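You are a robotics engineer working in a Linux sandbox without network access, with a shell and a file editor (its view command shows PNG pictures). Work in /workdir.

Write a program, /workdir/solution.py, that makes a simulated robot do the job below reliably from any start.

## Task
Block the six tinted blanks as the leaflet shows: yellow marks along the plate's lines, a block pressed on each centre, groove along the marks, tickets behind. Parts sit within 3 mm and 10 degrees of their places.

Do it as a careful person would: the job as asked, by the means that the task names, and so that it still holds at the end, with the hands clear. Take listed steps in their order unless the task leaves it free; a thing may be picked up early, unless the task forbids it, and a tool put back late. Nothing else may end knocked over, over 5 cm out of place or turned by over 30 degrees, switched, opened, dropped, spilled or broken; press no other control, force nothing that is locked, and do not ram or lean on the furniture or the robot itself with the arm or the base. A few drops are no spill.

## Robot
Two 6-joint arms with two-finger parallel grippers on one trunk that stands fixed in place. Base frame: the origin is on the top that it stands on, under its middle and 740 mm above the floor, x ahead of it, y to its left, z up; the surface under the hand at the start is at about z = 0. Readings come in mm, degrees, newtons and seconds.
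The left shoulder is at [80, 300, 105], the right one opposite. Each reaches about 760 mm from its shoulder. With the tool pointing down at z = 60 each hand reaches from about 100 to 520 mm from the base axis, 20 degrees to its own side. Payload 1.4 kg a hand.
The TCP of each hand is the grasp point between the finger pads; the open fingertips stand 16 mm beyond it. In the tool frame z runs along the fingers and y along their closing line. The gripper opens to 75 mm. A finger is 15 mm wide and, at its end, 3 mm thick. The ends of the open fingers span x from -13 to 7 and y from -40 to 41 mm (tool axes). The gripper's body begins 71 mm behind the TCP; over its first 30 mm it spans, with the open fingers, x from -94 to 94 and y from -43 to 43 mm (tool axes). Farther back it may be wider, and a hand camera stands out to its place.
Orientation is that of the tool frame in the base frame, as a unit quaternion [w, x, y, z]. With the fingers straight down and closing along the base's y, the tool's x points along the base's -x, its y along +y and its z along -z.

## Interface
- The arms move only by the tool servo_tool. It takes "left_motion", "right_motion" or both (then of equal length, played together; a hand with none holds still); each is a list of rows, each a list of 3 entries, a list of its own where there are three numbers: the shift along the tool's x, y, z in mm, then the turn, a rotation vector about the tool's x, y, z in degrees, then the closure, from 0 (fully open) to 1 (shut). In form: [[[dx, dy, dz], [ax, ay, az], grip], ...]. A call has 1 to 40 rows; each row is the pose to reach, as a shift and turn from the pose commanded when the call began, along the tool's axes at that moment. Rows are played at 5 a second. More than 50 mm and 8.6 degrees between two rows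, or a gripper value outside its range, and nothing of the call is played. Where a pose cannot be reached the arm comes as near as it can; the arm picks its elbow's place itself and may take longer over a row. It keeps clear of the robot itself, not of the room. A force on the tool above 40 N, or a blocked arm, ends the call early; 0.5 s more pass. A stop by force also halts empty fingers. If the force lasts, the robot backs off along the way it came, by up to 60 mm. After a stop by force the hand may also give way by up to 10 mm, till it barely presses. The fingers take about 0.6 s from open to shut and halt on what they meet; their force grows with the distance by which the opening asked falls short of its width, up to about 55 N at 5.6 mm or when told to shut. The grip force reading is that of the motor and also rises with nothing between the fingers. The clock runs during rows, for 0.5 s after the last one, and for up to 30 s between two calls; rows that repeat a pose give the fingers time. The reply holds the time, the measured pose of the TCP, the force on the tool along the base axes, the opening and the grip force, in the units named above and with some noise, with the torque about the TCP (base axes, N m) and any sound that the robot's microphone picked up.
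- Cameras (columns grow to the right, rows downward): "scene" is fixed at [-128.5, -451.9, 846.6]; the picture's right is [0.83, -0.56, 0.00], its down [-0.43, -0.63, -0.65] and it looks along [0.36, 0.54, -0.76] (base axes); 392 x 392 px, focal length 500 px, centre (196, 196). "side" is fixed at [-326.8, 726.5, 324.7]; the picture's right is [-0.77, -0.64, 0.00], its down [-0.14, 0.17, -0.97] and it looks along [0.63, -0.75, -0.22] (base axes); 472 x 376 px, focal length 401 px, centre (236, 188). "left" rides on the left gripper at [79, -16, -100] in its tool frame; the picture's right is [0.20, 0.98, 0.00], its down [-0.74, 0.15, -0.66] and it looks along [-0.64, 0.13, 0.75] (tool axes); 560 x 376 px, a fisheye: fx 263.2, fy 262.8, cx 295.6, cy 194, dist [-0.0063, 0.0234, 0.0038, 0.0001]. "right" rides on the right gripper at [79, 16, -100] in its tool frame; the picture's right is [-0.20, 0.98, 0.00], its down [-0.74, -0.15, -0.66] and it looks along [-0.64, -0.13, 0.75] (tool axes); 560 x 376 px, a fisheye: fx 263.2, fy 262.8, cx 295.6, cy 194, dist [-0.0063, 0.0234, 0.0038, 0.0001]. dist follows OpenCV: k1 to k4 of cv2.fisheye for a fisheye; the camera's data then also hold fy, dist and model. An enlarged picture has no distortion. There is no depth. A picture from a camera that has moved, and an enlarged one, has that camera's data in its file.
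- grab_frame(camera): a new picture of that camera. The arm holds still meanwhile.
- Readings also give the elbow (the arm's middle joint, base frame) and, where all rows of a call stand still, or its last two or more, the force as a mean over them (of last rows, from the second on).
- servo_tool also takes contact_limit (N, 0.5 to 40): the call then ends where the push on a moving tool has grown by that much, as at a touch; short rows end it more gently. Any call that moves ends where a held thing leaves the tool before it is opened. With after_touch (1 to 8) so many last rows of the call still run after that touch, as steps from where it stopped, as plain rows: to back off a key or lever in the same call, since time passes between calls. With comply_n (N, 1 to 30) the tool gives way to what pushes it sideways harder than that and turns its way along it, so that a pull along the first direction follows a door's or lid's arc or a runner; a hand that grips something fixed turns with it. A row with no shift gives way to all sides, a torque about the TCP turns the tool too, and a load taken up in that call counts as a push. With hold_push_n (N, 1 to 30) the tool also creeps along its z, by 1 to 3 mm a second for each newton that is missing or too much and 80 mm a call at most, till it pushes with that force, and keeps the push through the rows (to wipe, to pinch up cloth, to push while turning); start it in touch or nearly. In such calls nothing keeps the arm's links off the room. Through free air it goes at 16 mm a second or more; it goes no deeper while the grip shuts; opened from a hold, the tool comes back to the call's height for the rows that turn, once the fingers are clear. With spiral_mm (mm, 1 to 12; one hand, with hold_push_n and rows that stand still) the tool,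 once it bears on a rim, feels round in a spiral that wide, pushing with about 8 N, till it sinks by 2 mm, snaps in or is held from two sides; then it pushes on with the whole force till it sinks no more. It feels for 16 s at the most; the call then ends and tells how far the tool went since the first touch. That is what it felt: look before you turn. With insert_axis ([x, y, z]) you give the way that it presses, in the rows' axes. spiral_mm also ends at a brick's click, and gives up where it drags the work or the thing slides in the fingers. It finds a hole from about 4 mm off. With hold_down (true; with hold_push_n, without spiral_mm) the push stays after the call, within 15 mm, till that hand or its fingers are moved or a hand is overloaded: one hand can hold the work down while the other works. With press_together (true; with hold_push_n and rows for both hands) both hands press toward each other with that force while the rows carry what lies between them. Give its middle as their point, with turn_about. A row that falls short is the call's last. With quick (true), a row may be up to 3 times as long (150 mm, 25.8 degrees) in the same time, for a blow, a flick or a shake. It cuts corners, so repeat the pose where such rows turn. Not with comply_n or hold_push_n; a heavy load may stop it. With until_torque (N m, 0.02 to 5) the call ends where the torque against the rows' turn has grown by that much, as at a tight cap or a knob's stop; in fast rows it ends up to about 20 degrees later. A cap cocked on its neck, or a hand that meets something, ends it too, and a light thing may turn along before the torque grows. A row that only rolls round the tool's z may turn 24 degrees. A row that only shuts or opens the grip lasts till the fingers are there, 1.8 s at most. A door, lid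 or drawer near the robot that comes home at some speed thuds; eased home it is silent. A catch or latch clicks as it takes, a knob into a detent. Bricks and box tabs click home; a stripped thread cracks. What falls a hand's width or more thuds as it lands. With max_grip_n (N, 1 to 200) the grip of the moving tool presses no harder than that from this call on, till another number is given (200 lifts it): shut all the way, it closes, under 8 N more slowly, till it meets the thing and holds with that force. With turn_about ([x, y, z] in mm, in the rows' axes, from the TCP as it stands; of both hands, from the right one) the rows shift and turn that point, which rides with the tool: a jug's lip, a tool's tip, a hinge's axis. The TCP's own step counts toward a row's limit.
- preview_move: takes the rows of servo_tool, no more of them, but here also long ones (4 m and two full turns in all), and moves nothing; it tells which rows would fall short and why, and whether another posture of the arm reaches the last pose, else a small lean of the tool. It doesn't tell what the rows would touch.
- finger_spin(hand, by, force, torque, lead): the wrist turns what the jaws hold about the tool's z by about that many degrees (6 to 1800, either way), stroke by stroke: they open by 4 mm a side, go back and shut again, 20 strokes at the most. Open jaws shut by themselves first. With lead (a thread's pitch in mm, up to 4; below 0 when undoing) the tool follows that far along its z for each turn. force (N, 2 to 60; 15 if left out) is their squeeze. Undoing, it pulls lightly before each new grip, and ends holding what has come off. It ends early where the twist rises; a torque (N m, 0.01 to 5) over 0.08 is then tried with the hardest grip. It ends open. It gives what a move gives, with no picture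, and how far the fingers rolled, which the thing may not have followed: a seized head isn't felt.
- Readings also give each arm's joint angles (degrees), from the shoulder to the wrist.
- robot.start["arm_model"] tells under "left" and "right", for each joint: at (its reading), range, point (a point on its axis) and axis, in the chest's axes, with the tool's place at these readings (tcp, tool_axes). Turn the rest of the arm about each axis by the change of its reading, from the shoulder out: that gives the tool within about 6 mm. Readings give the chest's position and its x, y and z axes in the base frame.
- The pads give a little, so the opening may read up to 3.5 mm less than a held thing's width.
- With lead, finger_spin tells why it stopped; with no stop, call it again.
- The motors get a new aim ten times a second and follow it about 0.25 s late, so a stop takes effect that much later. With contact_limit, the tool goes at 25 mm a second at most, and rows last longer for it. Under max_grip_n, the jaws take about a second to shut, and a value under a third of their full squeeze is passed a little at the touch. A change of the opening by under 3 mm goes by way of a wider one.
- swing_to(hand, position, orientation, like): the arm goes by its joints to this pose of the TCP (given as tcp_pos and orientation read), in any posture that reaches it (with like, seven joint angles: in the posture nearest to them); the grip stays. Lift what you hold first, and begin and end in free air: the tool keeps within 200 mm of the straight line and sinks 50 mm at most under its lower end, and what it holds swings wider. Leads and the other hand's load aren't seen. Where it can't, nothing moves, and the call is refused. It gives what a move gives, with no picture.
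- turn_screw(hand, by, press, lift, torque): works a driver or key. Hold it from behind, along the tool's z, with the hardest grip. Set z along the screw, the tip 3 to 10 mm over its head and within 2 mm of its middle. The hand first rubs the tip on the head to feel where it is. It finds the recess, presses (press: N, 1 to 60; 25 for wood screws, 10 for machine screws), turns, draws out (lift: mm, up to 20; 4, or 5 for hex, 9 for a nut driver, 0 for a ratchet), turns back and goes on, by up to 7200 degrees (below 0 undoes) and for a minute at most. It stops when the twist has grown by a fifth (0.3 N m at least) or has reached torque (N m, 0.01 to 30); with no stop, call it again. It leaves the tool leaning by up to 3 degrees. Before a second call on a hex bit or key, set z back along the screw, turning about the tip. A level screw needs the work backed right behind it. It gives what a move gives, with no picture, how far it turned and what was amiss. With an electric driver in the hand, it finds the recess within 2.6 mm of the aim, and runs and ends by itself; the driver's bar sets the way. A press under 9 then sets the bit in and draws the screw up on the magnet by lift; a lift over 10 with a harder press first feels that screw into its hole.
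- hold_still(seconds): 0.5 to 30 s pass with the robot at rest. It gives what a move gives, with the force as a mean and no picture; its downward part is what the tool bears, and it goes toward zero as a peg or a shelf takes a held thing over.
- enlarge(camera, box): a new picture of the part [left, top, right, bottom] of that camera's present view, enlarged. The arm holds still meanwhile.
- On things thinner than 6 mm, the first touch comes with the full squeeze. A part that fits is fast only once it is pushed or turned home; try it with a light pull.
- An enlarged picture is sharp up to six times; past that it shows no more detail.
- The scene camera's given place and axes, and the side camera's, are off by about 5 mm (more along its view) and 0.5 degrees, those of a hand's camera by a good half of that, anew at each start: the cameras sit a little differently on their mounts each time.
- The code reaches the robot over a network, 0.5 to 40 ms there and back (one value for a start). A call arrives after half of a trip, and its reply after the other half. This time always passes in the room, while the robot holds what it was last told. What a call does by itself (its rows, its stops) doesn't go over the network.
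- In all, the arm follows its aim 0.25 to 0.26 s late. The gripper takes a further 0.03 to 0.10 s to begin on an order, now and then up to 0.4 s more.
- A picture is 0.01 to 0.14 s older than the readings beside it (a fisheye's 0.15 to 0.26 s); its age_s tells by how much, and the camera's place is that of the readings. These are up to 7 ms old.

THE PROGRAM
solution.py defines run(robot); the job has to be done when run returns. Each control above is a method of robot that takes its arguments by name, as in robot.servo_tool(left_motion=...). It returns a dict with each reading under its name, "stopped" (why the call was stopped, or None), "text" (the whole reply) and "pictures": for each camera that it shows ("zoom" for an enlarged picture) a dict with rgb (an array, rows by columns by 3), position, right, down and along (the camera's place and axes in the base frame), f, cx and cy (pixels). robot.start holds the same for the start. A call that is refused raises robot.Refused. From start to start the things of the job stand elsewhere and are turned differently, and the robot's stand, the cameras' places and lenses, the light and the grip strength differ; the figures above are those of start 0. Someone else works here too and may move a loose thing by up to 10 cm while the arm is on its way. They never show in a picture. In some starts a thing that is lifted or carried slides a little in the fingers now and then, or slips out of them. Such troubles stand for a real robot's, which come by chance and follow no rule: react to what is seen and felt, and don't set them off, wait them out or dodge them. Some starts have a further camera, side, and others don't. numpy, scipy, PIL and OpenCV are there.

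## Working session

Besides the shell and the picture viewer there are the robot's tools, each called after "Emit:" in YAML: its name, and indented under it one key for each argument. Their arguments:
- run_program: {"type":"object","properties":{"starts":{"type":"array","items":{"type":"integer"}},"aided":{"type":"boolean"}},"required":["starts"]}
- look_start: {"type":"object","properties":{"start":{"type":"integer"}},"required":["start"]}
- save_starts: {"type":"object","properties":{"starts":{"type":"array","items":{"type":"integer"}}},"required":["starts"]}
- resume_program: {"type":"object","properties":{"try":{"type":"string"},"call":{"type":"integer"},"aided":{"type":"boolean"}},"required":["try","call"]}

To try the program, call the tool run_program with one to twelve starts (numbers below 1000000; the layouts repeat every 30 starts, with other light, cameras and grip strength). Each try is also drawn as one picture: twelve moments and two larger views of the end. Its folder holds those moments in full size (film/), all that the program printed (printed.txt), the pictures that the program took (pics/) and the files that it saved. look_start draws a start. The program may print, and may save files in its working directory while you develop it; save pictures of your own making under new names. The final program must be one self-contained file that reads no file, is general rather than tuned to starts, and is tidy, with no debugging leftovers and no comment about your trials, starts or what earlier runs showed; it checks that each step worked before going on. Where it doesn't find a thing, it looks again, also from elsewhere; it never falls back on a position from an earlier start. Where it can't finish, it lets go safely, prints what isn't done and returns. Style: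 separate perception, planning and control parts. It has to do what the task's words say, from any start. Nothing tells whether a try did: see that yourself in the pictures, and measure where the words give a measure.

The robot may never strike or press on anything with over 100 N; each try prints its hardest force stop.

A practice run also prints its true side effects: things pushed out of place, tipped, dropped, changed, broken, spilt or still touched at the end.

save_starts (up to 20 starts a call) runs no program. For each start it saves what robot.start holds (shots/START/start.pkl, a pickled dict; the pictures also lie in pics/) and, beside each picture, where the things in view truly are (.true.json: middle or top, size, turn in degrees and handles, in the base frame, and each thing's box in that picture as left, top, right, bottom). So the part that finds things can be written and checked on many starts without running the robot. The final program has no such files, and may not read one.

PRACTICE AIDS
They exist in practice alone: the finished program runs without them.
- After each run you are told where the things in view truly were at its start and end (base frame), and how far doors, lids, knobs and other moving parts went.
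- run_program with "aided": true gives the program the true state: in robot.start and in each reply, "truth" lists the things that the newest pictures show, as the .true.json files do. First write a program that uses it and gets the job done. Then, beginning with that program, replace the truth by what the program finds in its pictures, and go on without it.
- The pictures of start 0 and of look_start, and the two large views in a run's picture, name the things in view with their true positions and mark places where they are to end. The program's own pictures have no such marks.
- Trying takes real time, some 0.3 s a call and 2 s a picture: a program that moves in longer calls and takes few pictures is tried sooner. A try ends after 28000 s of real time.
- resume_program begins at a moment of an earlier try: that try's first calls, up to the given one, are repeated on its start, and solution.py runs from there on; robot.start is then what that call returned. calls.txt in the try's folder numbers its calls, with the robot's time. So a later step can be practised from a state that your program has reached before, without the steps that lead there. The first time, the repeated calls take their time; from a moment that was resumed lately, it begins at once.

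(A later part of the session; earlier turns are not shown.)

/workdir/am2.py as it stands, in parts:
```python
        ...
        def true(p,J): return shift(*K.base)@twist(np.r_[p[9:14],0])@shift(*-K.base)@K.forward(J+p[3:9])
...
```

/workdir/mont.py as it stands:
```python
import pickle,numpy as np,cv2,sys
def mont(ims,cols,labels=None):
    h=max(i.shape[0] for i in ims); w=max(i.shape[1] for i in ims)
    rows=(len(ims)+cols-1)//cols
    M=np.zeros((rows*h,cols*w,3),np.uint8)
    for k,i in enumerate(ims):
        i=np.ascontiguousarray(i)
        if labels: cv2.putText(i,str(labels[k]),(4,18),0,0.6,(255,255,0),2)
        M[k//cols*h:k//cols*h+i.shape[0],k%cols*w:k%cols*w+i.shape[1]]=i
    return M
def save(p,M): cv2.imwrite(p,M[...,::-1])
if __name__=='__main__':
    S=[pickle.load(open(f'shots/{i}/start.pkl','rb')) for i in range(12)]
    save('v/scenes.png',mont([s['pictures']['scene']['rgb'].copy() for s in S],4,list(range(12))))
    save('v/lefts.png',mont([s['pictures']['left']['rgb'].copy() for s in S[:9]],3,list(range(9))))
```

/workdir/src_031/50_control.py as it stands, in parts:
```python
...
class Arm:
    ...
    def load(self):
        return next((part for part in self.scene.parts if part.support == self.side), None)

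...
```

Emit:
run_program:
  starts: [109,5026,112,104,98,120,122,123,124,144,148,133]

```text
start 109: the program ran to its end; ended at 615 s after 586 calls; force stops 0; side effects: none; picture: runs/031_start109/film.png
truly, at the start (base frame, mm): tinted blank middle [242.0, 289.0, 24.0], turned -59.0 degrees; edging block middle [232.0, 366.0, 16.0], turned -94.0 degrees; tinted blank middle [459.0, -130.0, 24.0], turned -139.0 degrees; edging block middle [275.0, -209.0, 16.0], turned -89.0 degrees; job ticket middle [433.0, 340.0, 33.0], turned -94.0 degrees; tinted blank middle [289.0, -132.0, 24.0], turned -9.0 degrees; edging block middle [277.0, 363.0, 16.0], turned -94.0 degrees; tinted blank middle [326.0, 282.0, 24.0], turned -119.0 degrees; edging block middle [320.0, -209.0, 16.0], turned -89.0 degrees; job ticket middle [468.0, 337.0, 33.0], turned -94.0 degrees; tinted blank middle [411.0, 276.0, 24.0], turned -34.0 degrees; edging block middle [309.0, 356.0, 16.0], turned 81.0 degrees; tinted blank middle [374.0, -131.0, 24.0], turned -69.0 degrees; edging block middle [365.0, -208.0, 16.0], turned -89.0 degrees; job ticket middle [363.0, 345.0, 33.0], turned -94.0 degrees; right safety lens middle [358.0, -306.0, 23.0], turned -90.0 degrees
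truly, at the end (base frame, mm): tinted blank middle [392.0, 165.0, 26.0], turned -90.0 degrees; edging block middle [312.0, 5.0, 36.0], turned -91.0 degrees; tinted blank middle [312.0, 165.0, 26.0], turned -90.0 degrees; edging block middle [393.0, 85.0, 36.0], turned -90.0 degrees; job ticket middle [452.0, 165.0, 35.0], turned -90.0 degrees; tinted blank middle [392.0, 85.0, 26.0], turned 90.0 degrees; edging block middle [312.0, 86.0, 36.0], turned -91.0 degrees; tinted blank middle [313.0, 86.0, 26.0], turned -90.0 degrees; edging block middle [392.0, 165.0, 36.0], turned -91.0 degrees; job ticket middle [453.0, 85.0, 35.0], turned -90.0 degrees; tinted blank middle [312.0, 6.0, 26.0], turned -91.0 degrees; edging block middle [312.0, 165.0, 36.0], turned 90.0 degrees; tinted blank middle [393.0, 4.0, 26.0], turned -90.0 degrees; edging block middle [394.0, 4.0, 36.0], turned 90.0 degrees; job ticket middle [453.0, 5.0, 35.0], turned -90.0 degrees; blank board middle [338.0, 316.0, 11.0], turned -94.0 degrees
truly, parts that move: left frame hinge turns from 0 (shut) to 80 (open) degrees: 0 at the start, 0 to 0 on the way, 0 at the end; teal right temple turns from 0 (shut) to 89 (open) degrees: 0 at the start, 0 to 0 on the way, 0 at the end

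start 5026: the program ran to its end; ended at 530 s after 500 calls; force stops 0; side effects: none; picture: runs/031_start5026/film.png
truly, at the start (base frame, mm): tinted blank middle [275.0, 361.0, 24.0], turned -53.0 degrees; edging block middle [258.0, 437.0, 16.0], turned -88.0 degrees; tinted blank middle [430.0, -20.0, 24.0], turned -143.0 degrees; edging block middle [248.0, -101.0, 16.0], turned -79.0 degrees; job ticket middle [460.0, 432.0, 33.0], turned -88.0 degrees; tinted blank middle [260.0, -11.0, 24.0], turned -13.0 degrees; edging block middle [303.0, 439.0, 16.0], turned -88.0 degrees; tinted blank middle [360.0, 364.0, 24.0], turned -113.0 degrees; edging block middle [286.0, -90.0, 16.0], turned -93.0 degrees; job ticket middle [495.0, 433.0, 33.0], turned -88.0 degrees; tinted blank middle [445.0, 366.0, 24.0], turned -28.0 degrees; edging block middle [350.0, 451.0, 16.0], turned 24.0 degrees; tinted blank middle [345.0, -16.0, 24.0], turned -73.0 degrees; edging block middle [331.0, -92.0, 16.0], turned -93.0 degrees; job ticket middle [390.0, 430.0, 33.0], turned -88.0 degrees; left frame hinge middle [366.0, -316.0, 42.0], turned to 0.0 degrees (shut 0.0, open 80.0)
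truly, at the end (base frame, mm): tinted blank middle [312.0, 265.0, 26.0], turned -90.0 degrees; edging block middle [311.0, 265.0, 36.0], turned -91.0 degrees; tinted blank middle [392.0, 265.0, 26.0], turned -90.0 degrees; edging block middle [392.0, 265.0, 36.0], turned -90.0 degrees; job ticket middle [453.0, 266.0, 35.0], turned -90.0 degrees; tinted blank middle [392.0, 186.0, 26.0], turned 90.0 degrees; edging block middle [311.0, 185.0, 36.0], turned -91.0 degrees; tinted blank middle [312.0, 185.0, 26.0], turned -91.0 degrees; edging block middle [393.0, 185.0, 36.0], turned 90.0 degrees; job ticket middle [453.0, 186.0, 35.0], turned -90.0 degrees; tinted blank middle [313.0, 104.0, 26.0], turned -90.0 degrees; edging block middle [312.0, 104.0, 36.0], turned 90.0 degrees; tinted blank middle [392.0, 106.0, 26.0], turned -90.0 degrees; edging block middle [391.0, 106.0, 36.0], turned -90.0 degrees; job ticket middle [453.0, 104.0, 35.0], turned -90.0 degrees; frame front middle [351.0, -385.0, 28.0], turned -90.0 degrees
truly, parts that move: left frame hinge turns from 0 (shut) to 80 (open) degrees: 0 at the start, 0 to 0 on the way, 0 at the end; teal right temple turns from 0 (shut) to 89 (open) degrees: 0 at the start, 0 to 0 on the way, 0 at the end

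start 112: the program ran to its end; ended at 566 s after 540 calls; force stops 0; side effects: none; picture: runs/031_start112/film.png
truly, at the start (base frame, mm): tinted blank middle [292.0, 272.0, 24.0], turned -53.0 degrees; edging block middle [275.0, 349.0, 16.0], turned -88.0 degrees; tinted blank middle [355.0, -105.0, 24.0], turned -132.0 degrees; edging block middle [183.0, -208.0, 16.0], turned -82.0 degrees; job ticket middle [477.0, 343.0, 33.0], turned -88.0 degrees; tinted blank middle [187.0, -130.0, 24.0], turned -2.0 degrees; edging block middle [320.0, 350.0, 16.0], turned -88.0 degrees; tinted blank middle [377.0, 275.0, 24.0], turned -113.0 degrees; edging block middle [228.0, -201.0, 16.0], turned -82.0 degrees; job ticket middle [512.0, 344.0, 33.0], turned -88.0 degrees; tinted blank middle [462.0, 278.0, 24.0], turned -28.0 degrees; edging block middle [367.0, 369.0, 16.0], turned 108.0 degrees; tinted blank middle [271.0, -117.0, 24.0], turned -62.0 degrees; edging block middle [282.0, -196.0, 16.0], turned -101.0 degrees; job ticket middle [407.0, 341.0, 33.0], turned -88.0 degrees; blank board middle [386.0, 309.0, 11.0], turned -88.0 degrees
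truly, at the end (base frame, mm): tinted blank middle [312.0, 166.0, 26.0], turned -90.0 degrees; edging block middle [312.0, 167.0, 36.0], turned -90.0 degrees; tinted blank middle [393.0, 165.0, 26.0], turned -90.0 degrees; edging block middle [392.0, 84.0, 36.0], turned -90.0 degrees; job ticket middle [452.0, 165.0, 35.0], turned -90.0 degrees; tinted blank middle [392.0, 85.0, 26.0], turned 90.0 degrees; edging block middle [312.0, 86.0, 36.0], turned -90.0 degrees; tinted blank middle [312.0, 85.0, 26.0], turned -90.0 degrees; edging block middle [392.0, 166.0, 36.0], turned -90.0 degrees; job ticket middle [452.0, 86.0, 35.0], turned -90.0 degrees; tinted blank middle [392.0, 5.0, 26.0], turned -91.0 degrees; edging block middle [312.0, 5.0, 36.0], turned 89.0 degrees; tinted blank middle [312.0, 5.0, 26.0], turned -91.0 degrees; edging block middle [393.0, 6.0, 36.0], turned 89.0 degrees; job ticket middle [453.0, 4.0, 35.0], turned -90.0 degrees; blank board middle [386.0, 309.0, 11.0], turned -88.0 degrees
truly, parts that move: teal right temple turns from 0 (shut) to 89 (open) degrees: 0 at the start, 0 to 0 on the way, 0 at the end; left frame hinge turns from 0 (shut) to 80 (open) degrees: 0 at the start, 0 to 0 on the way, 0 at the end; teal left temple turns from 0 (shut) to 89 (open) degrees: 0 at the start, 0 to 0 on the way, 0 at the end

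start 104: the program ran to its end; ended at 547 s after 525 calls; force stops 0; side effects: none; picture: runs/031_start104/film.png
truly, at the start (base frame, mm): tinted blank middle [117.0, 559.0, 24.0], turned -52.0 degrees; edging block middle [98.0, 635.0, 16.0], turned -87.0 degrees; tinted blank middle [345.0, 199.0, 24.0], turned -130.0 degrees; job ticket middle [301.0, 632.0, 33.0], turned -87.0 degrees; tinted blank middle [177.0, 170.0, 24.0], turned 0.0 degrees; edging block middle [134.0, 643.0, 16.0], turned 105.0 degrees; tinted blank middle [202.0, 563.0, 24.0], turned -112.0 degrees; edging block middle [220.0, 99.0, 16.0], turned -80.0 degrees; job ticket middle [336.0, 634.0, 33.0], turned -87.0 degrees; tinted blank middle [286.0, 567.0, 24.0], turned -27.0 degrees; edging block middle [188.0, 639.0, 16.0], turned -87.0 degrees; tinted blank middle [261.0, 184.0, 24.0], turned -60.0 degrees; edging block middle [264.0, 107.0, 16.0], turned -80.0 degrees; job ticket middle [231.0, 629.0, 33.0], turned -87.0 degrees; leaflet middle [540.0, 346.0, 133.0], turned -90.0 degrees; right frame hinge middle [266.0, -254.0, 42.0], turned to 0.0 degrees (shut 0.0, open 80.0)
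truly, at the end (base frame, mm): tinted blank middle [213.0, 463.0, 26.0], turned -90.0 degrees; edging block middle [213.0, 464.0, 36.0], turned -90.0 degrees; tinted blank middle [292.0, 464.0, 26.0], turned -90.0 degrees; edging block middle [292.0, 466.0, 36.0], turned -90.0 degrees; job ticket middle [353.0, 464.0, 35.0], turned -90.0 degrees; tinted blank middle [293.0, 385.0, 26.0], turned 90.0 degrees; edging block middle [214.0, 304.0, 36.0], turned 90.0 degrees; tinted blank middle [212.0, 384.0, 26.0], turned -90.0 degrees; edging block middle [294.0, 385.0, 36.0], turned -90.0 degrees; job ticket middle [353.0, 384.0, 35.0], turned -90.0 degrees; tinted blank middle [292.0, 305.0, 26.0], turned -90.0 degrees; edging block middle [212.0, 385.0, 36.0], turned -90.0 degrees; tinted blank middle [212.0, 304.0, 26.0], turned 90.0 degrees; edging block middle [291.0, 305.0, 36.0], turned 90.0 degrees; job ticket middle [353.0, 304.0, 35.0], turned -90.0 degrees; right frame hinge middle [266.0, -254.0, 42.0], turned to 0.0 degrees (shut 0.0, open 80.0)
truly, parts that move: right frame hinge turns from 0 (shut) to 80 (open) degrees: 0 at the start, 0 to 0 on the way, 0 at the end

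start 98: the program ran to its end; ended at 594 s after 580 calls; force stops 0; side effects: none; picture: runs/031_start98/film.png
truly, at the start (base frame, mm): tinted blank middle [256.0, 279.0, 24.0], turned -51.0 degrees; edging block middle [236.0, 355.0, 16.0], turned -86.0 degrees; tinted blank middle [435.0, -122.0, 24.0], turned -139.0 degrees; edging block middle [252.0, -203.0, 16.0], turned -89.0 degrees; job ticket middle [439.0, 356.0, 33.0], turned -86.0 degrees; tinted blank middle [265.0, -126.0, 24.0], turned -9.0 degrees; edging block middle [281.0, 358.0, 16.0], turned -86.0 degrees; tinted blank middle [341.0, 284.0, 24.0], turned -111.0 degrees; edging block middle [297.0, -202.0, 16.0], turned -89.0 degrees; job ticket middle [474.0, 358.0, 33.0], turned -86.0 degrees; tinted blank middle [426.0, 290.0, 24.0], turned -26.0 degrees; edging block middle [326.0, 361.0, 16.0], turned -86.0 degrees; tinted blank middle [350.0, -124.0, 24.0], turned -69.0 degrees; edging block middle [342.0, -201.0, 16.0], turned -89.0 degrees; job ticket middle [369.0, 351.0, 33.0], turned -86.0 degrees; right safety lens middle [358.0, -306.0, 23.0], turned -90.0 degrees
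truly, at the end (base frame, mm): tinted blank middle [392.0, 165.0, 26.0], turned -90.0 degrees; edging block middle [312.0, 166.0, 36.0], turned -90.0 degrees; tinted blank middle [312.0, 166.0, 26.0], turned -90.0 degrees; edging block middle [393.0, 85.0, 36.0], turned -91.0 degrees; job ticket middle [453.0, 165.0, 35.0], turned -90.0 degrees; tinted blank middle [393.0, 86.0, 26.0], turned 90.0 degrees; edging block middle [313.0, 6.0, 36.0], turned -91.0 degrees; tinted blank middle [313.0, 86.0, 26.0], turned -90.0 degrees; edging block middle [392.0, 165.0, 36.0], turned -91.0 degrees; job ticket middle [453.0, 84.0, 35.0], turned -90.0 degrees; tinted blank middle [313.0, 6.0, 26.0], turned -91.0 degrees; edging block middle [312.0, 87.0, 36.0], turned -91.0 degrees; tinted blank middle [392.0, 4.0, 26.0], turned 90.0 degrees; edging block middle [393.0, 3.0, 36.0], turned 90.0 degrees; job ticket middle [453.0, 4.0, 35.0], turned -90.0 degrees; blank board middle [348.0, 319.0, 11.0], turned -86.0 degrees
truly, parts that move: left frame hinge turns from 0 (shut) to 80 (open) degrees: 0 at the start, 0 to 0 on the way, 0 at the end; teal right temple turns from 0 (shut) to 89 (open) degrees: 0 at the start, 0 to 0 on the way, 0 at the end

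start 120: the program ran to its end; ended at 734 s after 740 calls; force stops 0; side effects: none; picture: runs/031_start120/film.png
truly, at the start (base frame, mm): tinted blank middle [274.0, 259.0, 24.0], turned -51.0 degrees; edging block middle [254.0, 335.0, 16.0], turned -86.0 degrees; tinted blank middle [351.0, -120.0, 24.0], turned -141.0 degrees; edging block middle [160.0, -184.0, 16.0], turned 59.0 degrees; job ticket middle [457.0, 336.0, 33.0], turned -86.0 degrees; tinted blank middle [181.0, -117.0, 24.0], turned -11.0 degrees; edging block middle [299.0, 338.0, 16.0], turned -86.0 degrees; tinted blank middle [359.0, 264.0, 24.0], turned -111.0 degrees; edging block middle [209.0, -194.0, 16.0], turned -91.0 degrees; job ticket middle [492.0, 338.0, 33.0], turned -86.0 degrees; tinted blank middle [444.0, 270.0, 24.0], turned -26.0 degrees; edging block middle [344.0, 341.0, 16.0], turned -86.0 degrees; tinted blank middle [266.0, -118.0, 24.0], turned -71.0 degrees; edging block middle [254.0, -195.0, 16.0], turned -91.0 degrees; job ticket middle [387.0, 331.0, 33.0], turned -86.0 degrees; right safety lens middle [358.0, -306.0, 23.0], turned -90.0 degrees
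truly, at the end (base frame, mm): tinted blank middle [312.0, 166.0, 26.0], turned -90.0 degrees; edging block middle [312.0, 166.0, 36.0], turned -91.0 degrees; tinted blank middle [392.0, 165.0, 26.0], turned -90.0 degrees; edging block middle [392.0, 166.0, 36.0], turned 90.0 degrees; job ticket middle [453.0, 164.0, 35.0], turned -90.0 degrees; tinted blank middle [393.0, 87.0, 26.0], turned 89.0 degrees; edging block middle [313.0, 4.0, 36.0], turned 90.0 degrees; tinted blank middle [312.0, 85.0, 26.0], turned -90.0 degrees; edging block middle [394.0, 86.0, 36.0], turned 89.0 degrees; job ticket middle [453.0, 86.0, 35.0], turned -90.0 degrees; tinted blank middle [392.0, 5.0, 26.0], turned 90.0 degrees; edging block middle [312.0, 85.0, 36.0], turned -90.0 degrees; tinted blank middle [312.0, 5.0, 26.0], turned 90.0 degrees; edging block middle [393.0, 4.0, 36.0], turned 90.0 degrees; job ticket middle [453.0, 5.0, 35.0], turned -90.0 degrees; blank board middle [367.0, 299.0, 11.0], turned -86.0 degrees
truly, parts that move: teal right temple turns from 0 (shut) to 89 (open) degrees: 0 at the start, 0 to 0 on the way, 0 at the end; left frame hinge turns from 0 (shut) to 80 (open) degrees: 0 at the start, 0 to 0 on the way, 0 at the end

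start 122: the program ran to its end; ended at 509 s after 502 calls; force stops 0; side effects: none; picture: runs/031_start122/film.png
truly, at the start (base frame, mm): tinted blank middle [259.0, 359.0, 24.0], turned -48.0 degrees; edging block middle [234.0, 434.0, 16.0], turned -83.0 degrees; tinted blank middle [359.0, -35.0, 24.0], turned -143.0 degrees; edging block middle [170.0, -102.0, 16.0], turned -93.0 degrees; job ticket middle [436.0, 448.0, 33.0], turned -83.0 degrees; tinted blank middle [189.0, -26.0, 24.0], turned -13.0 degrees; edging block middle [279.0, 440.0, 16.0], turned -83.0 degrees; tinted blank middle [343.0, 371.0, 24.0], turned -108.0 degrees; edging block middle [215.0, -104.0, 16.0], turned -93.0 degrees; job ticket middle [471.0, 453.0, 33.0], turned -83.0 degrees; tinted blank middle [428.0, 382.0, 24.0], turned -23.0 degrees; edging block middle [324.0, 446.0, 16.0], turned -83.0 degrees; tinted blank middle [274.0, -31.0, 24.0], turned -73.0 degrees; edging block middle [260.0, -107.0, 16.0], turned -93.0 degrees; job ticket middle [367.0, 439.0, 33.0], turned -83.0 degrees; left frame hinge middle [366.0, -316.0, 42.0], turned to 0.0 degrees (shut 0.0, open 80.0)
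truly, at the end (base frame, mm): tinted blank middle [312.0, 265.0, 26.0], turned -90.0 degrees; edging block middle [312.0, 265.0, 36.0], turned -90.0 degrees; tinted blank middle [392.0, 265.0, 26.0], turned -90.0 degrees; edging block middle [392.0, 265.0, 36.0], turned -91.0 degrees; job ticket middle [453.0, 266.0, 35.0], turned -90.0 degrees; tinted blank middle [392.0, 185.0, 26.0], turned 90.0 degrees; edging block middle [312.0, 186.0, 36.0], turned -91.0 degrees; tinted blank middle [313.0, 186.0, 26.0], turned -90.0 degrees; edging block middle [392.0, 185.0, 36.0], turned 90.0 degrees; job ticket middle [453.0, 186.0, 35.0], turned -90.0 degrees; tinted blank middle [312.0, 105.0, 26.0], turned -91.0 degrees; edging block middle [312.0, 106.0, 36.0], turned -91.0 degrees; tinted blank middle [392.0, 106.0, 26.0], turned -90.0 degrees; edging block middle [392.0, 106.0, 36.0], turned -91.0 degrees; job ticket middle [453.0, 106.0, 35.0], turned -90.0 degrees; right frame hinge middle [366.0, -454.0, 42.0], turned to 0.0 degrees (shut 0.0, open 80.0)
truly, parts that move: left frame hinge turns from 0 (shut) to 80 (open) degrees: 0 at the start, 0 to 0 on the way, 0 at the end; teal right temple turns from 0 (shut) to 89 (open) degrees: 0 at the start, 0 to 0 on the way, 0 at the end; right frame hinge turns from 0 (shut) to 80 (open) degrees: 0 at the start, 0 to 0 on the way, 0 at the end

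start 123: the program ran to its end; ended at 627 s after 610 calls; force stops 0; side effects: none; picture: runs/031_start123/film.png
truly, at the start (base frame, mm): tinted blank middle [252.0, 287.0, 24.0], turned -56.0 degrees; edging block middle [238.0, 364.0, 16.0], turned -91.0 degrees; tinted blank middle [455.0, -113.0, 24.0], turned -140.0 degrees; edging block middle [270.0, -188.0, 16.0], turned -90.0 degrees; job ticket middle [440.0, 349.0, 33.0], turned -91.0 degrees; tinted blank middle [285.0, -111.0, 24.0], turned -10.0 degrees; edging block middle [283.0, 363.0, 16.0], turned -91.0 degrees; tinted blank middle [337.0, 285.0, 24.0], turned -116.0 degrees; edging block middle [315.0, -189.0, 16.0], turned -90.0 degrees; job ticket middle [475.0, 348.0, 33.0], turned -91.0 degrees; tinted blank middle [422.0, 284.0, 24.0], turned -31.0 degrees; edging block middle [333.0, 349.0, 16.0], turned 75.0 degrees; tinted blank middle [370.0, -112.0, 24.0], turned -70.0 degrees; edging block middle [360.0, -189.0, 16.0], turned -90.0 degrees; job ticket middle [370.0, 350.0, 33.0], turned -91.0 degrees; right safety lens middle [358.0, -306.0, 23.0], turned -90.0 degrees
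truly, at the end (base frame, mm): tinted blank middle [393.0, 165.0, 26.0], turned -90.0 degrees; edging block middle [313.0, 5.0, 36.0], turned -90.0 degrees; tinted blank middle [314.0, 164.0, 26.0], turned -90.0 degrees; edging block middle [393.0, 85.0, 36.0], turned -90.0 degrees; job ticket middle [453.0, 165.0, 35.0], turned -90.0 degrees; tinted blank middle [392.0, 85.0, 26.0], turned 90.0 degrees; edging block middle [311.0, 86.0, 36.0], turned -90.0 degrees; tinted blank middle [312.0, 86.0, 26.0], turned -90.0 degrees; edging block middle [393.0, 165.0, 36.0], turned -90.0 degrees; job ticket middle [453.0, 84.0, 35.0], turned -90.0 degrees; tinted blank middle [313.0, 5.0, 26.0], turned -90.0 degrees; edging block middle [313.0, 165.0, 36.0], turned 89.0 degrees; tinted blank middle [392.0, 5.0, 26.0], turned 90.0 degrees; edging block middle [393.0, 4.0, 36.0], turned 90.0 degrees; job ticket middle [453.0, 6.0, 35.0], turned -90.0 degrees; blank board middle [347.0, 319.0, 11.0], turned -91.0 degrees
truly, parts that move: teal right temple turns from 0 (shut) to 89 (open) degrees: 0 at the start, 0 to 0 on the way, 0 at the end; left frame hinge turns from 0 (shut) to 80 (open) degrees: 0 at the start, 0 to 0 on the way, 0 at the end

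start 124: the program ran to its end; ended at 591 s after 576 calls; force stops 0; side effects: none; picture: runs/031_start124/film.png
truly, at the start (base frame, mm): tinted blank middle [256.0, 262.0, 24.0], turned -50.0 degrees; edging block middle [222.0, 354.0, 16.0], turned 90.0 degrees; tinted blank middle [460.0, -122.0, 24.0], turned -136.0 degrees; edging block middle [281.0, -212.0, 16.0], turned -86.0 degrees; job ticket middle [437.0, 343.0, 33.0], turned -85.0 degrees; tinted blank middle [290.0, -134.0, 24.0], turned -6.0 degrees; edging block middle [279.0, 341.0, 16.0], turned -85.0 degrees; tinted blank middle [340.0, 269.0, 24.0], turned -110.0 degrees; edging block middle [326.0, -208.0, 16.0], turned -86.0 degrees; job ticket middle [472.0, 346.0, 33.0], turned -85.0 degrees; tinted blank middle [425.0, 277.0, 24.0], turned -25.0 degrees; edging block middle [324.0, 345.0, 16.0], turned -85.0 degrees; tinted blank middle [375.0, -128.0, 24.0], turned -66.0 degrees; edging block middle [371.0, -205.0, 16.0], turned -86.0 degrees; job ticket middle [367.0, 337.0, 33.0], turned -85.0 degrees; right safety lens middle [358.0, -306.0, 23.0], turned -90.0 degrees
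truly, at the end (base frame, mm): tinted blank middle [392.0, 165.0, 26.0], turned -90.0 degrees; edging block middle [312.0, 164.0, 36.0], turned 90.0 degrees; tinted blank middle [313.0, 163.0, 26.0], turned -90.0 degrees; edging block middle [393.0, 85.0, 36.0], turned -90.0 degrees; job ticket middle [453.0, 164.0, 35.0], turned -90.0 degrees; tinted blank middle [393.0, 85.0, 26.0], turned 90.0 degrees; edging block middle [313.0, 86.0, 36.0], turned -91.0 degrees; tinted blank middle [312.0, 86.0, 26.0], turned -90.0 degrees; edging block middle [393.0, 165.0, 36.0], turned -90.0 degrees; job ticket middle [453.0, 84.0, 35.0], turned -90.0 degrees; tinted blank middle [394.0, 6.0, 26.0], turned -90.0 degrees; edging block middle [314.0, 4.0, 36.0], turned -90.0 degrees; tinted blank middle [313.0, 4.0, 26.0], turned -90.0 degrees; edging block middle [394.0, 6.0, 36.0], turned 90.0 degrees; job ticket middle [453.0, 4.0, 35.0], turned -90.0 degrees; blank board middle [347.0, 304.0, 11.0], turned -85.0 degrees
truly, parts that move: left frame hinge turns from 0 (shut) to 80 (open) degrees: 0 at the start, 0 to 0 on the way, 0 at the end; teal right temple turns from 0 (shut) to 89 (open) degrees: 0 at the start, 0 to 0 on the way, 0 at the end

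start 144: the program ran to its end; ended at 594 s after 582 calls; force stops 0; side effects: none; picture: runs/031_start144/film.png
truly, at the start (base frame, mm): tinted blank middle [269.0, 232.0, 24.0], turned -61.0 degrees; edging block middle [262.0, 311.0, 16.0], turned -96.0 degrees; tinted blank middle [412.0, -169.0, 24.0], turned -147.0 degrees; edging block middle [219.0, -223.0, 16.0], turned -97.0 degrees; job ticket middle [461.0, 278.0, 33.0], turned -96.0 degrees; tinted blank middle [243.0, -149.0, 24.0], turned -17.0 degrees; edging block middle [306.0, 306.0, 16.0], turned -96.0 degrees; tinted blank middle [353.0, 224.0, 24.0], turned -121.0 degrees; edging block middle [264.0, -229.0, 16.0], turned -97.0 degrees; job ticket middle [496.0, 274.0, 33.0], turned -96.0 degrees; tinted blank middle [438.0, 215.0, 24.0], turned -36.0 degrees; edging block middle [351.0, 301.0, 16.0], turned -96.0 degrees; tinted blank middle [327.0, -159.0, 24.0], turned -77.0 degrees; edging block middle [308.0, -234.0, 16.0], turned -97.0 degrees; job ticket middle [392.0, 285.0, 33.0], turned -96.0 degrees; blank board middle [366.0, 256.0, 11.0], turned -96.0 degrees
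truly, at the end (base frame, mm): tinted blank middle [393.0, 116.0, 26.0], turned -90.0 degrees; edging block middle [312.0, 116.0, 36.0], turned -90.0 degrees; tinted blank middle [313.0, 117.0, 26.0], turned -90.0 degrees; edging block middle [393.0, 116.0, 36.0], turned -90.0 degrees; job ticket middle [453.0, 114.0, 35.0], turned -90.0 degrees; tinted blank middle [392.0, 36.0, 26.0], turned 90.0 degrees; edging block middle [312.0, 37.0, 36.0], turned -91.0 degrees; tinted blank middle [313.0, 36.0, 26.0], turned -90.0 degrees; edging block middle [393.0, -46.0, 36.0], turned -90.0 degrees; job ticket middle [453.0, 35.0, 35.0], turned -90.0 degrees; tinted blank middle [313.0, -44.0, 26.0], turned -90.0 degrees; edging block middle [313.0, -44.0, 36.0], turned -90.0 degrees; tinted blank middle [393.0, -46.0, 26.0], turned -90.0 degrees; edging block middle [393.0, 35.0, 36.0], turned 90.0 degrees; job ticket middle [454.0, -45.0, 35.0], turned -90.0 degrees; blank board middle [366.0, 256.0, 11.0], turned -96.0 degrees
truly, parts that move: teal right temple turns from 0 (shut) to 89 (open) degrees: 0 at the start, 0 to 0 on the way, 0 at the end

start 148: the program ran to its end; ended at 605 s after 592 calls; force stops 0; side effects: none; picture: runs/031_start148/film.png
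truly, at the start (base frame, mm): tinted blank middle [274.0, 233.0, 24.0], turned -56.0 degrees; edging block middle [260.0, 311.0, 16.0], turned -91.0 degrees; tinted blank middle [333.0, -148.0, 24.0], turned -148.0 degrees; edging block middle [140.0, -200.0, 16.0], turned -98.0 degrees; job ticket middle [462.0, 296.0, 33.0], turned -91.0 degrees; tinted blank middle [165.0, -126.0, 24.0], turned -18.0 degrees; edging block middle [305.0, 310.0, 16.0], turned -91.0 degrees; tinted blank middle [359.0, 232.0, 24.0], turned -116.0 degrees; edging block middle [184.0, -206.0, 16.0], turned -98.0 degrees; job ticket middle [497.0, 295.0, 33.0], turned -91.0 degrees; tinted blank middle [444.0, 231.0, 24.0], turned -31.0 degrees; edging block middle [350.0, 309.0, 16.0], turned -91.0 degrees; tinted blank middle [249.0, -137.0, 24.0], turned -78.0 degrees; edging block middle [229.0, -212.0, 16.0], turned -98.0 degrees; job ticket middle [392.0, 297.0, 33.0], turned -91.0 degrees; blank board middle [370.0, 266.0, 11.0], turned -91.0 degrees
truly, at the end (base frame, mm): tinted blank middle [312.0, 115.0, 26.0], turned -90.0 degrees; edging block middle [311.0, -44.0, 36.0], turned 90.0 degrees; tinted blank middle [392.0, 115.0, 26.0], turned -90.0 degrees; edging block middle [393.0, 115.0, 36.0], turned -91.0 degrees; job ticket middle [453.0, 114.0, 35.0], turned -90.0 degrees; tinted blank middle [394.0, 35.0, 26.0], turned -90.0 degrees; edging block middle [313.0, 37.0, 36.0], turned -90.0 degrees; tinted blank middle [313.0, 36.0, 26.0], turned -90.0 degrees; edging block middle [392.0, 37.0, 36.0], turned 90.0 degrees; job ticket middle [453.0, 36.0, 35.0], turned -90.0 degrees; tinted blank middle [312.0, -45.0, 26.0], turned -90.0 degrees; edging block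 middle [311.0, 116.0, 36.0], turned -90.0 degrees; tinted blank middle [392.0, -46.0, 26.0], turned -90.0 degrees; edging block middle [392.0, -45.0, 36.0], turned 90.0 degrees; job ticket middle [453.0, -45.0, 35.0], turned -90.0 degrees; blank board middle [369.0, 266.0, 11.0], turned -91.0 degrees
truly, parts that move: teal right temple turns from 0 (shut) to 89 (open) degrees: 0 at the start, 0 to 0 on the way, 0 at the end

start 133: the program ran to its end; ended at 548 s after 525 calls; force stops 0; side effects: none; picture: runs/031_start133/film.png
truly, at the start (base frame, mm): tinted blank middle [239.0, 379.0, 24.0], turned -56.0 degrees; edging block middle [210.0, 449.0, 16.0], turned -47.0 degrees; tinted blank middle [268.0, -18.0, 24.0], turned -140.0 degrees; edging block middle [83.0, -95.0, 16.0], turned -90.0 degrees; job ticket middle [427.0, 441.0, 33.0], turned -91.0 degrees; tinted blank middle [98.0, -18.0, 24.0], turned -10.0 degrees; edging block middle [270.0, 455.0, 16.0], turned -91.0 degrees; tinted blank middle [324.0, 378.0, 24.0], turned -116.0 degrees; edging block middle [128.0, -95.0, 16.0], turned -90.0 degrees; job ticket middle [462.0, 441.0, 33.0], turned -91.0 degrees; tinted blank middle [409.0, 376.0, 24.0], turned -31.0 degrees; edging block middle [315.0, 455.0, 16.0], turned -91.0 degrees; tinted blank middle [183.0, -18.0, 24.0], turned -70.0 degrees; edging block middle [173.0, -95.0, 16.0], turned -90.0 degrees; job ticket middle [357.0, 442.0, 33.0], turned -91.0 degrees; teal right temple middle [200.0, 629.0, 7.0], turned to 0.0 degrees (shut 0.0, open 89.0)
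truly, at the end (base frame, mm): tinted blank middle [262.0, 264.0, 26.0], turned -90.0 degrees; edging block middle [261.0, 265.0, 36.0], turned -90.0 degrees; tinted blank middle [342.0, 265.0, 26.0], turned -90.0 degrees; edging block middle [342.0, 266.0, 36.0], turned -90.0 degrees; job ticket middle [402.0, 266.0, 35.0], turned -90.0 degrees; tinted blank middle [264.0, 185.0, 26.0], turned -90.0 degrees; edging block middle [264.0, 185.0, 36.0], turned 90.0 degrees; tinted blank middle [342.0, 185.0, 26.0], turned -91.0 degrees; edging block middle [341.0, 186.0, 36.0], turned -90.0 degrees; job ticket middle [403.0, 186.0, 35.0], turned -90.0 degrees; tinted blank middle [262.0, 106.0, 26.0], turned -90.0 degrees; edging block middle [262.0, 106.0, 36.0], turned 90.0 degrees; tinted blank middle [343.0, 106.0, 26.0], turned -90.0 degrees; edging block middle [343.0, 106.0, 36.0], turned -90.0 degrees; job ticket middle [403.0, 105.0, 35.0], turned -90.0 degrees; frame front middle [301.0, -385.0, 28.0], turned -90.0 degrees
truly, parts that move: teal right temple turns from 0 (shut) to 89 (open) degrees: 0 at the start, 0 to 0 on the way, 0 at the end; right frame hinge turns from 0 (shut) to 80 (open) degrees: 0 at the start, 0 to 0 on the way, 0 at the end
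```

```bash
cd /workdir && cat ends.py sm.py && python3 sm.py 031 | cut -c1-220 && python3 ends.py 031
```

```text
# ends.py prefix : the last film frame of each run
import cv2,glob,sys,numpy as np
from mont import mont,save
ims=[];L=[]
for d in sorted(glob.glob(f'runs/{sys.argv[1]}*')):
    im=cv2.imread(sorted(glob.glob(d+'/film/*'))[-1])[...,::-1]
    ims.append(np.ascontiguousarray(im[70:330,150:490]));L.append(d.split('start')[-1])
save('v/ends.png',mont(ims,4,L))
# sm.py prefix : one summary per run
import glob,re,sys,numpy as np
for d in sorted(glob.glob(f'/workdir/runs/{sys.argv[1]}*')):
    try: L=open(d+'/log.txt').read().split('\n')
    except OSError: continue
    at={'blank':[],'block':[]};sh={}
    for l in L:
        m=re.search(r'al ([\d.]+) (blank|block|ticket) ([\d.]+)',l)
        if m:
            sh.setdefault('al',[]).append(float(m[1]));sh.setdefault(m[2],[]).append(float(m[3]))
            a=re.search(r'AT\[(.*?)\]',l)
            if a and m[2] in at: v=list(map(float,a[1].split()));at[m[2]].append(f'{np.hypot(*v[:2]):.1f}')
    taps=sum(int(m[1]) for l in L if (m:=re.search(r'nudge (\d+)x',l)))
    print(d.split('/')[-1],'taps',taps,'min',*[f'{k} {min(v):.2f}' for k,v in sh.items()],'| blank',*at['blank'],'| block',*at['block'])
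    for l in L:
        if l.startswith(('!!','STOCK','PUT')) or 'failed' in l or ' False' in l: print('    ',l[:150])
031_start104 taps 44 min al 0.69 blank 0.84 block 0.78 ticket 0.66 | blank 1.3 0.8 0.7 0.5 1.1 0.8 | block 0.9 0.6 0.5 0.9 0.7 1.6
     STOCK #30 ['ticket'] []
031_start109 taps 76 min al 0.62 blank 0.81 block 0.70 ticket 0.76 | blank 0.9 1.1 0.9 1.1 0.1 0.8 | block 0.9 0.8 0.3 0.6 0.7 0.9
031_start112 taps 60 min al 0.71 blank 0.78 block 0.79 ticket 0.61 | blank 0.6 1.2 0.9 0.8 0.4 0.4 | block 0.9 0.4 0.2 1.2 1.4 0.8
031_start120 taps 158 min al 0.70 blank 0.78 block 0.76 ticket 0.73 | blank 2.8 1.0 1.2 1.1 0.7 1.2 | block 1.0 1.1 0.7 0.2 0.9 1.0
031_start122 taps 39 min al 0.61 blank 0.86 block 0.75 ticket 0.77 | blank 0.7 0.9 1.7 1.3 1.0 1.2 | block 0.6 1.0 0.4 1.1 1.4 0.4
     STOCK #30 ['ticket'] []
031_start123 taps 90 min al 0.61 blank 0.85 block 0.69 ticket 0.89 | blank 0.7 0.9 0.4 1.0 0.6 0.8 | block 0.4 1.3 0.6 0.5 1.4 1.7
     STOCK #30 ['ticket'] []
031_start124 taps 93 min al 0.66 blank 0.84 block 0.76 ticket 0.81 | blank 0.9 2.4 1.0 0.5 1.0 0.8 | block 0.8 0.4 1.5 1.2 1.7 1.0
031_start133 taps 58 min al 0.66 blank 0.86 block 0.77 ticket 0.73 | blank 1.0 1.3 0.9 0.5 1.2 0.3 | block 0.1 0.6 0.3 1.9 0.8 0.7
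031_start144 taps 83 min al 0.68 blank 0.80 block 0.71 ticket 0.80 | blank 1.2 1.2 1.3 1.0 0.8 0.8 | block 0.7 0.3 0.3 1.1 0.4 0.3
031_start148 taps 99 min al 0.67 blank 0.85 block 0.76 ticket 0.83 | blank 1.1 1.3 1.0 1.2 0.5 1.0 | block 0.4 0.6 0.4 2.4 1.4 0.6
031_start5026 taps 41 min al 0.57 blank 0.83 block 0.78 ticket 0.85 | blank 1.2 1.1 1.2 1.3 0.8 0.5 | block 0.1 0.4 0.4 0.2 0.8 0.4
031_start98 taps 72 min al 0.63 blank 0.85 block 0.69 ticket 0.73 | blank 0.9 1.3 1.0 1.2 0.8 0.7 | block 0.5 0.6 0.4 0.8 1.0 0.7
```

View /workdir/v/ends.png

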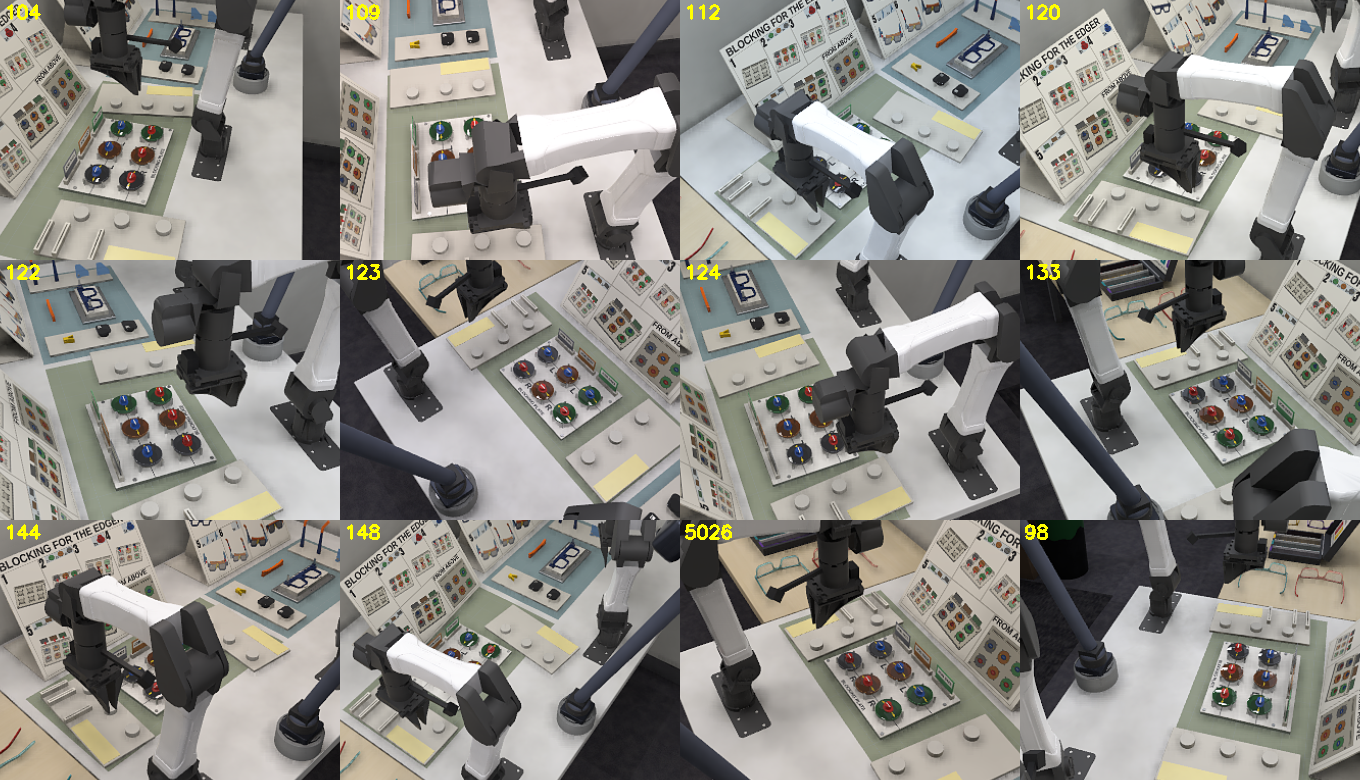

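```bash
cd /workdir && cat > ends2.py <<'E'
# ends2.py prefix : the hand camera's last view but one of each run (the look over the plate's middle column)
import cv2,glob,sys,numpy as np
from mont import mont,save
ims=[];L=[]
for d in sorted(glob.glob(f'runs/{sys.argv[1]}*')):
    fs=sorted([f for f in glob.glob(d+'/pics/*.png') if f.endswith(('left.png','right.png'))],key=lambda f:int(f.split('/')[-1].split('_')[0]))
    im=cv2.imread(fs[-2])[...,::-1][:260,100:480][::-1,::-1].astype(np.float32)
    im=(255*np.clip(im/np.percentile(im,97),0,1)**.8).astype(np.uint8)
    ims.append(cv2.resize(im,None,fx=1.2,fy=1.2,interpolation=cv2.INTER_CUBIC));L.append(d.split('start')[-1])
save('v/ends.png',mont(ims,3,L))
E
python3 ends2.py 031
```

```text
(no output)
```

View /workdir/v/ends.png

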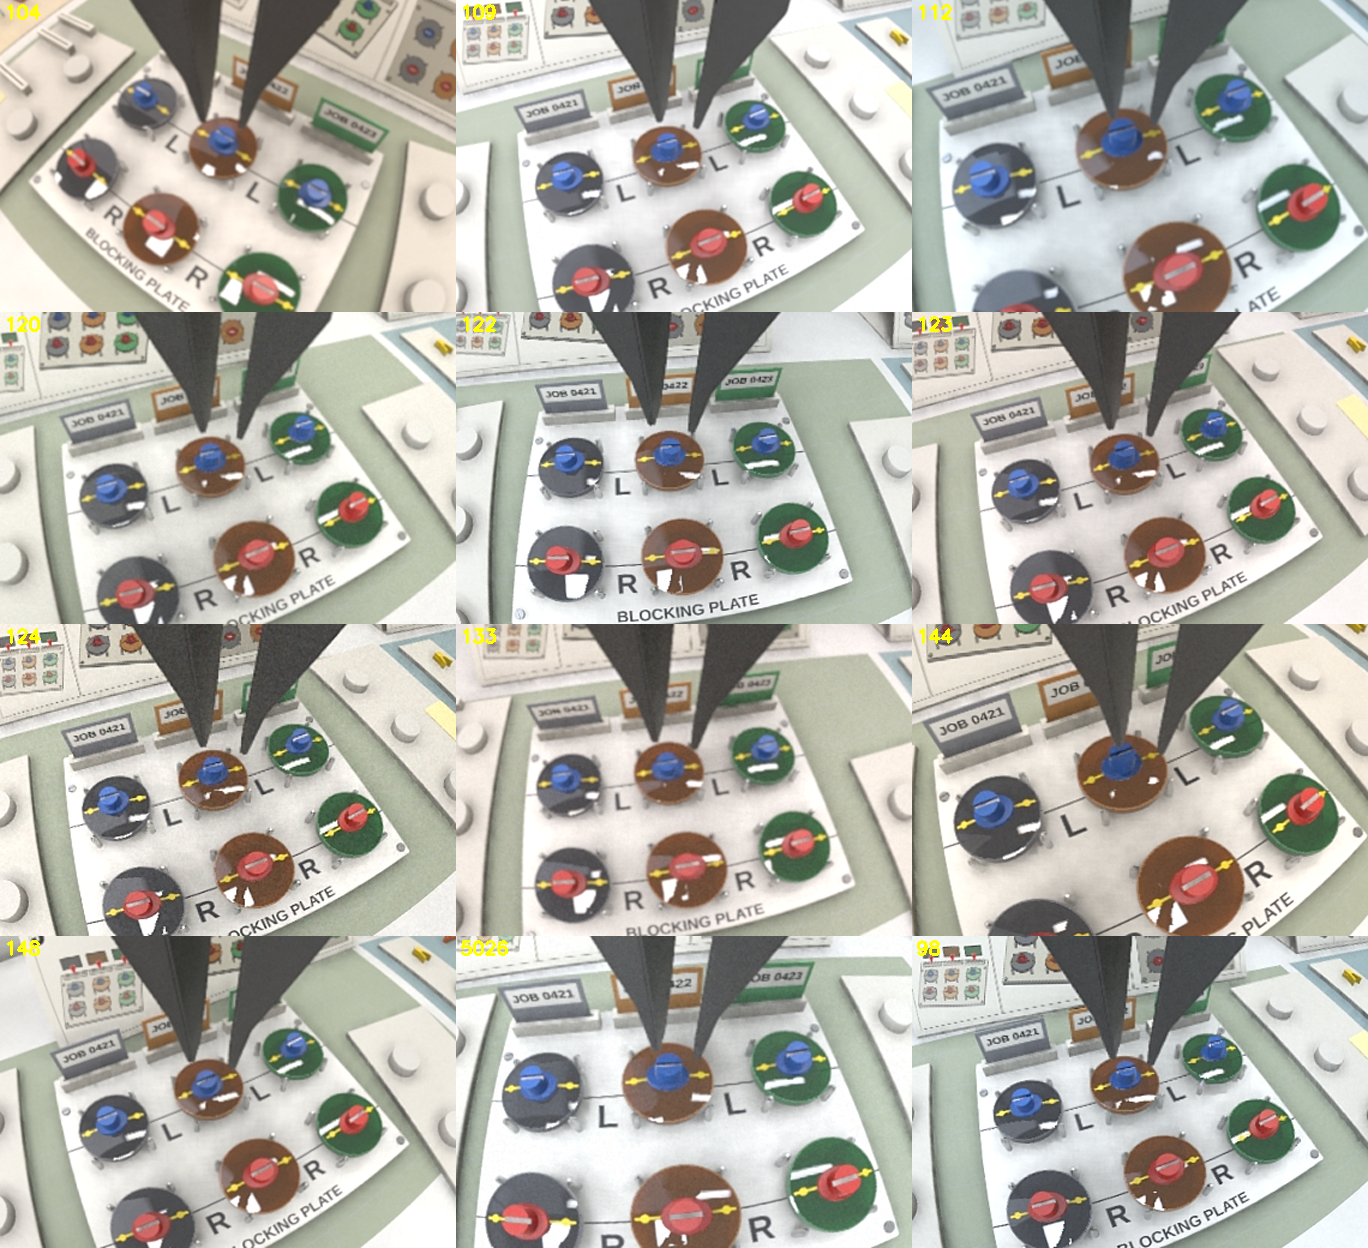

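```bash
cd /workdir && ls runs/031_start124 runs/031_start124/film; cat runs/031_start124/printed.txt | head; ls runs/031_start124/pics | grep -v -E "png|[a-z]\.json" | head; python3 -c "
import json
d=json.load(open('shots/4/pics/000_scene.true.json'));print(d.keys());print([t for t in d['things'] if t['name'] in ('edging block',)][:1]); print({t['name'] for t in d['things']})"; grep -A16 "^END" runs/031_start124/log.txt;  grep -A16 "^END" runs/031_start120/log.txt
```

```text
runs/031_start124:
calls.txt
film
film.png
log.txt
pics
printed.txt
rec.pkl
solution.py

runs/031_start124/film:
00_0s.png
01_19s.png
02_50s.png
03_82s.png
04_110s.png
05_137s.png
06_176s.png
07_219s.png
08_277s.png
09_391s.png
10_484s.png
11_591s.png
dict_keys(['time_s', 'things'])
[{'name': 'edging block', 'centre': [222.0, 354.0, 16.0], 'size': [25.0, 19.0, 14.0], 'yaw': 90.0, 'tilt': 0, 'foot_top_z': [9.0, 23.0], 'box': [119, 296, 129, 306]}]
{'job ticket', 'edging block', 'tinted blank', 'right safety lens'}
END #576 [] 
  grey blank plate [39.7 79.1 22.0 90.1] 
  brown blank plate [-40.9 0.6 22.0 90.0] 
  green blank plate [40.8 -79.7 22.0 -89.9] 
  red block plate [-40.6 77.6 30.0 90.3] 
  red block plate [-40.2 0.3 30.0 89.9] 
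  red block plate [-38.6 -81.9 30.0 90.6] 
  green ticket plate [100.0 -80.0 10.0 -90.0] 
  grey ticket plate [100.0 80.0 10.0 -90.0] 
  brown ticket plate [100.0 0.0 10.0 -90.0] 
  brown blank plate [39.7 0.0 22.0 90.0] 
  green blank plate [-39.8 -81.6 22.0 90.4] 
  grey blank plate [-40.0 77.7 22.0 89.7] 
  blue block plate [40.0 0.0 30.0 89.5] 
  blue block plate [40.3 79.2 30.0 89.9] 
  blue block plate [41.3 -79.4 30.0 -89.2]
END #740 [] 
  grey blank plate [-40.8 80.8 22.0 89.9] 
  brown blank plate [-41.2 0.2 22.0 89.7] 
  green blank plate [39.5 -80.3 22.0 90.1] 
  red block plate [-40.6 81.2 30.0 90.1] 
  red block plate [-40.4 -80.5 30.0 -89.2] 
  red block plate [-40.8 -0.4 30.0 89.8] 
  green ticket plate [100.0 -80.0 10.0 -90.0] 
  grey ticket plate [100.0 80.0 10.0 -90.0] 
  brown ticket plate [100.0 -0.0 10.0 -90.0] 
  brown blank plate [40.4 1.5 22.0 89.0] 
  green blank plate [-40.7 -80.0 22.0 -89.8] 
  grey blank plate [39.1 80.3 22.0 90.1] 
  blue block plate [39.0 80.5 30.0 90.6] 
  blue block plate [40.7 1.5 30.0 -91.6] 
  blue block plate [39.6 -80.5 30.0 -90.5]
```

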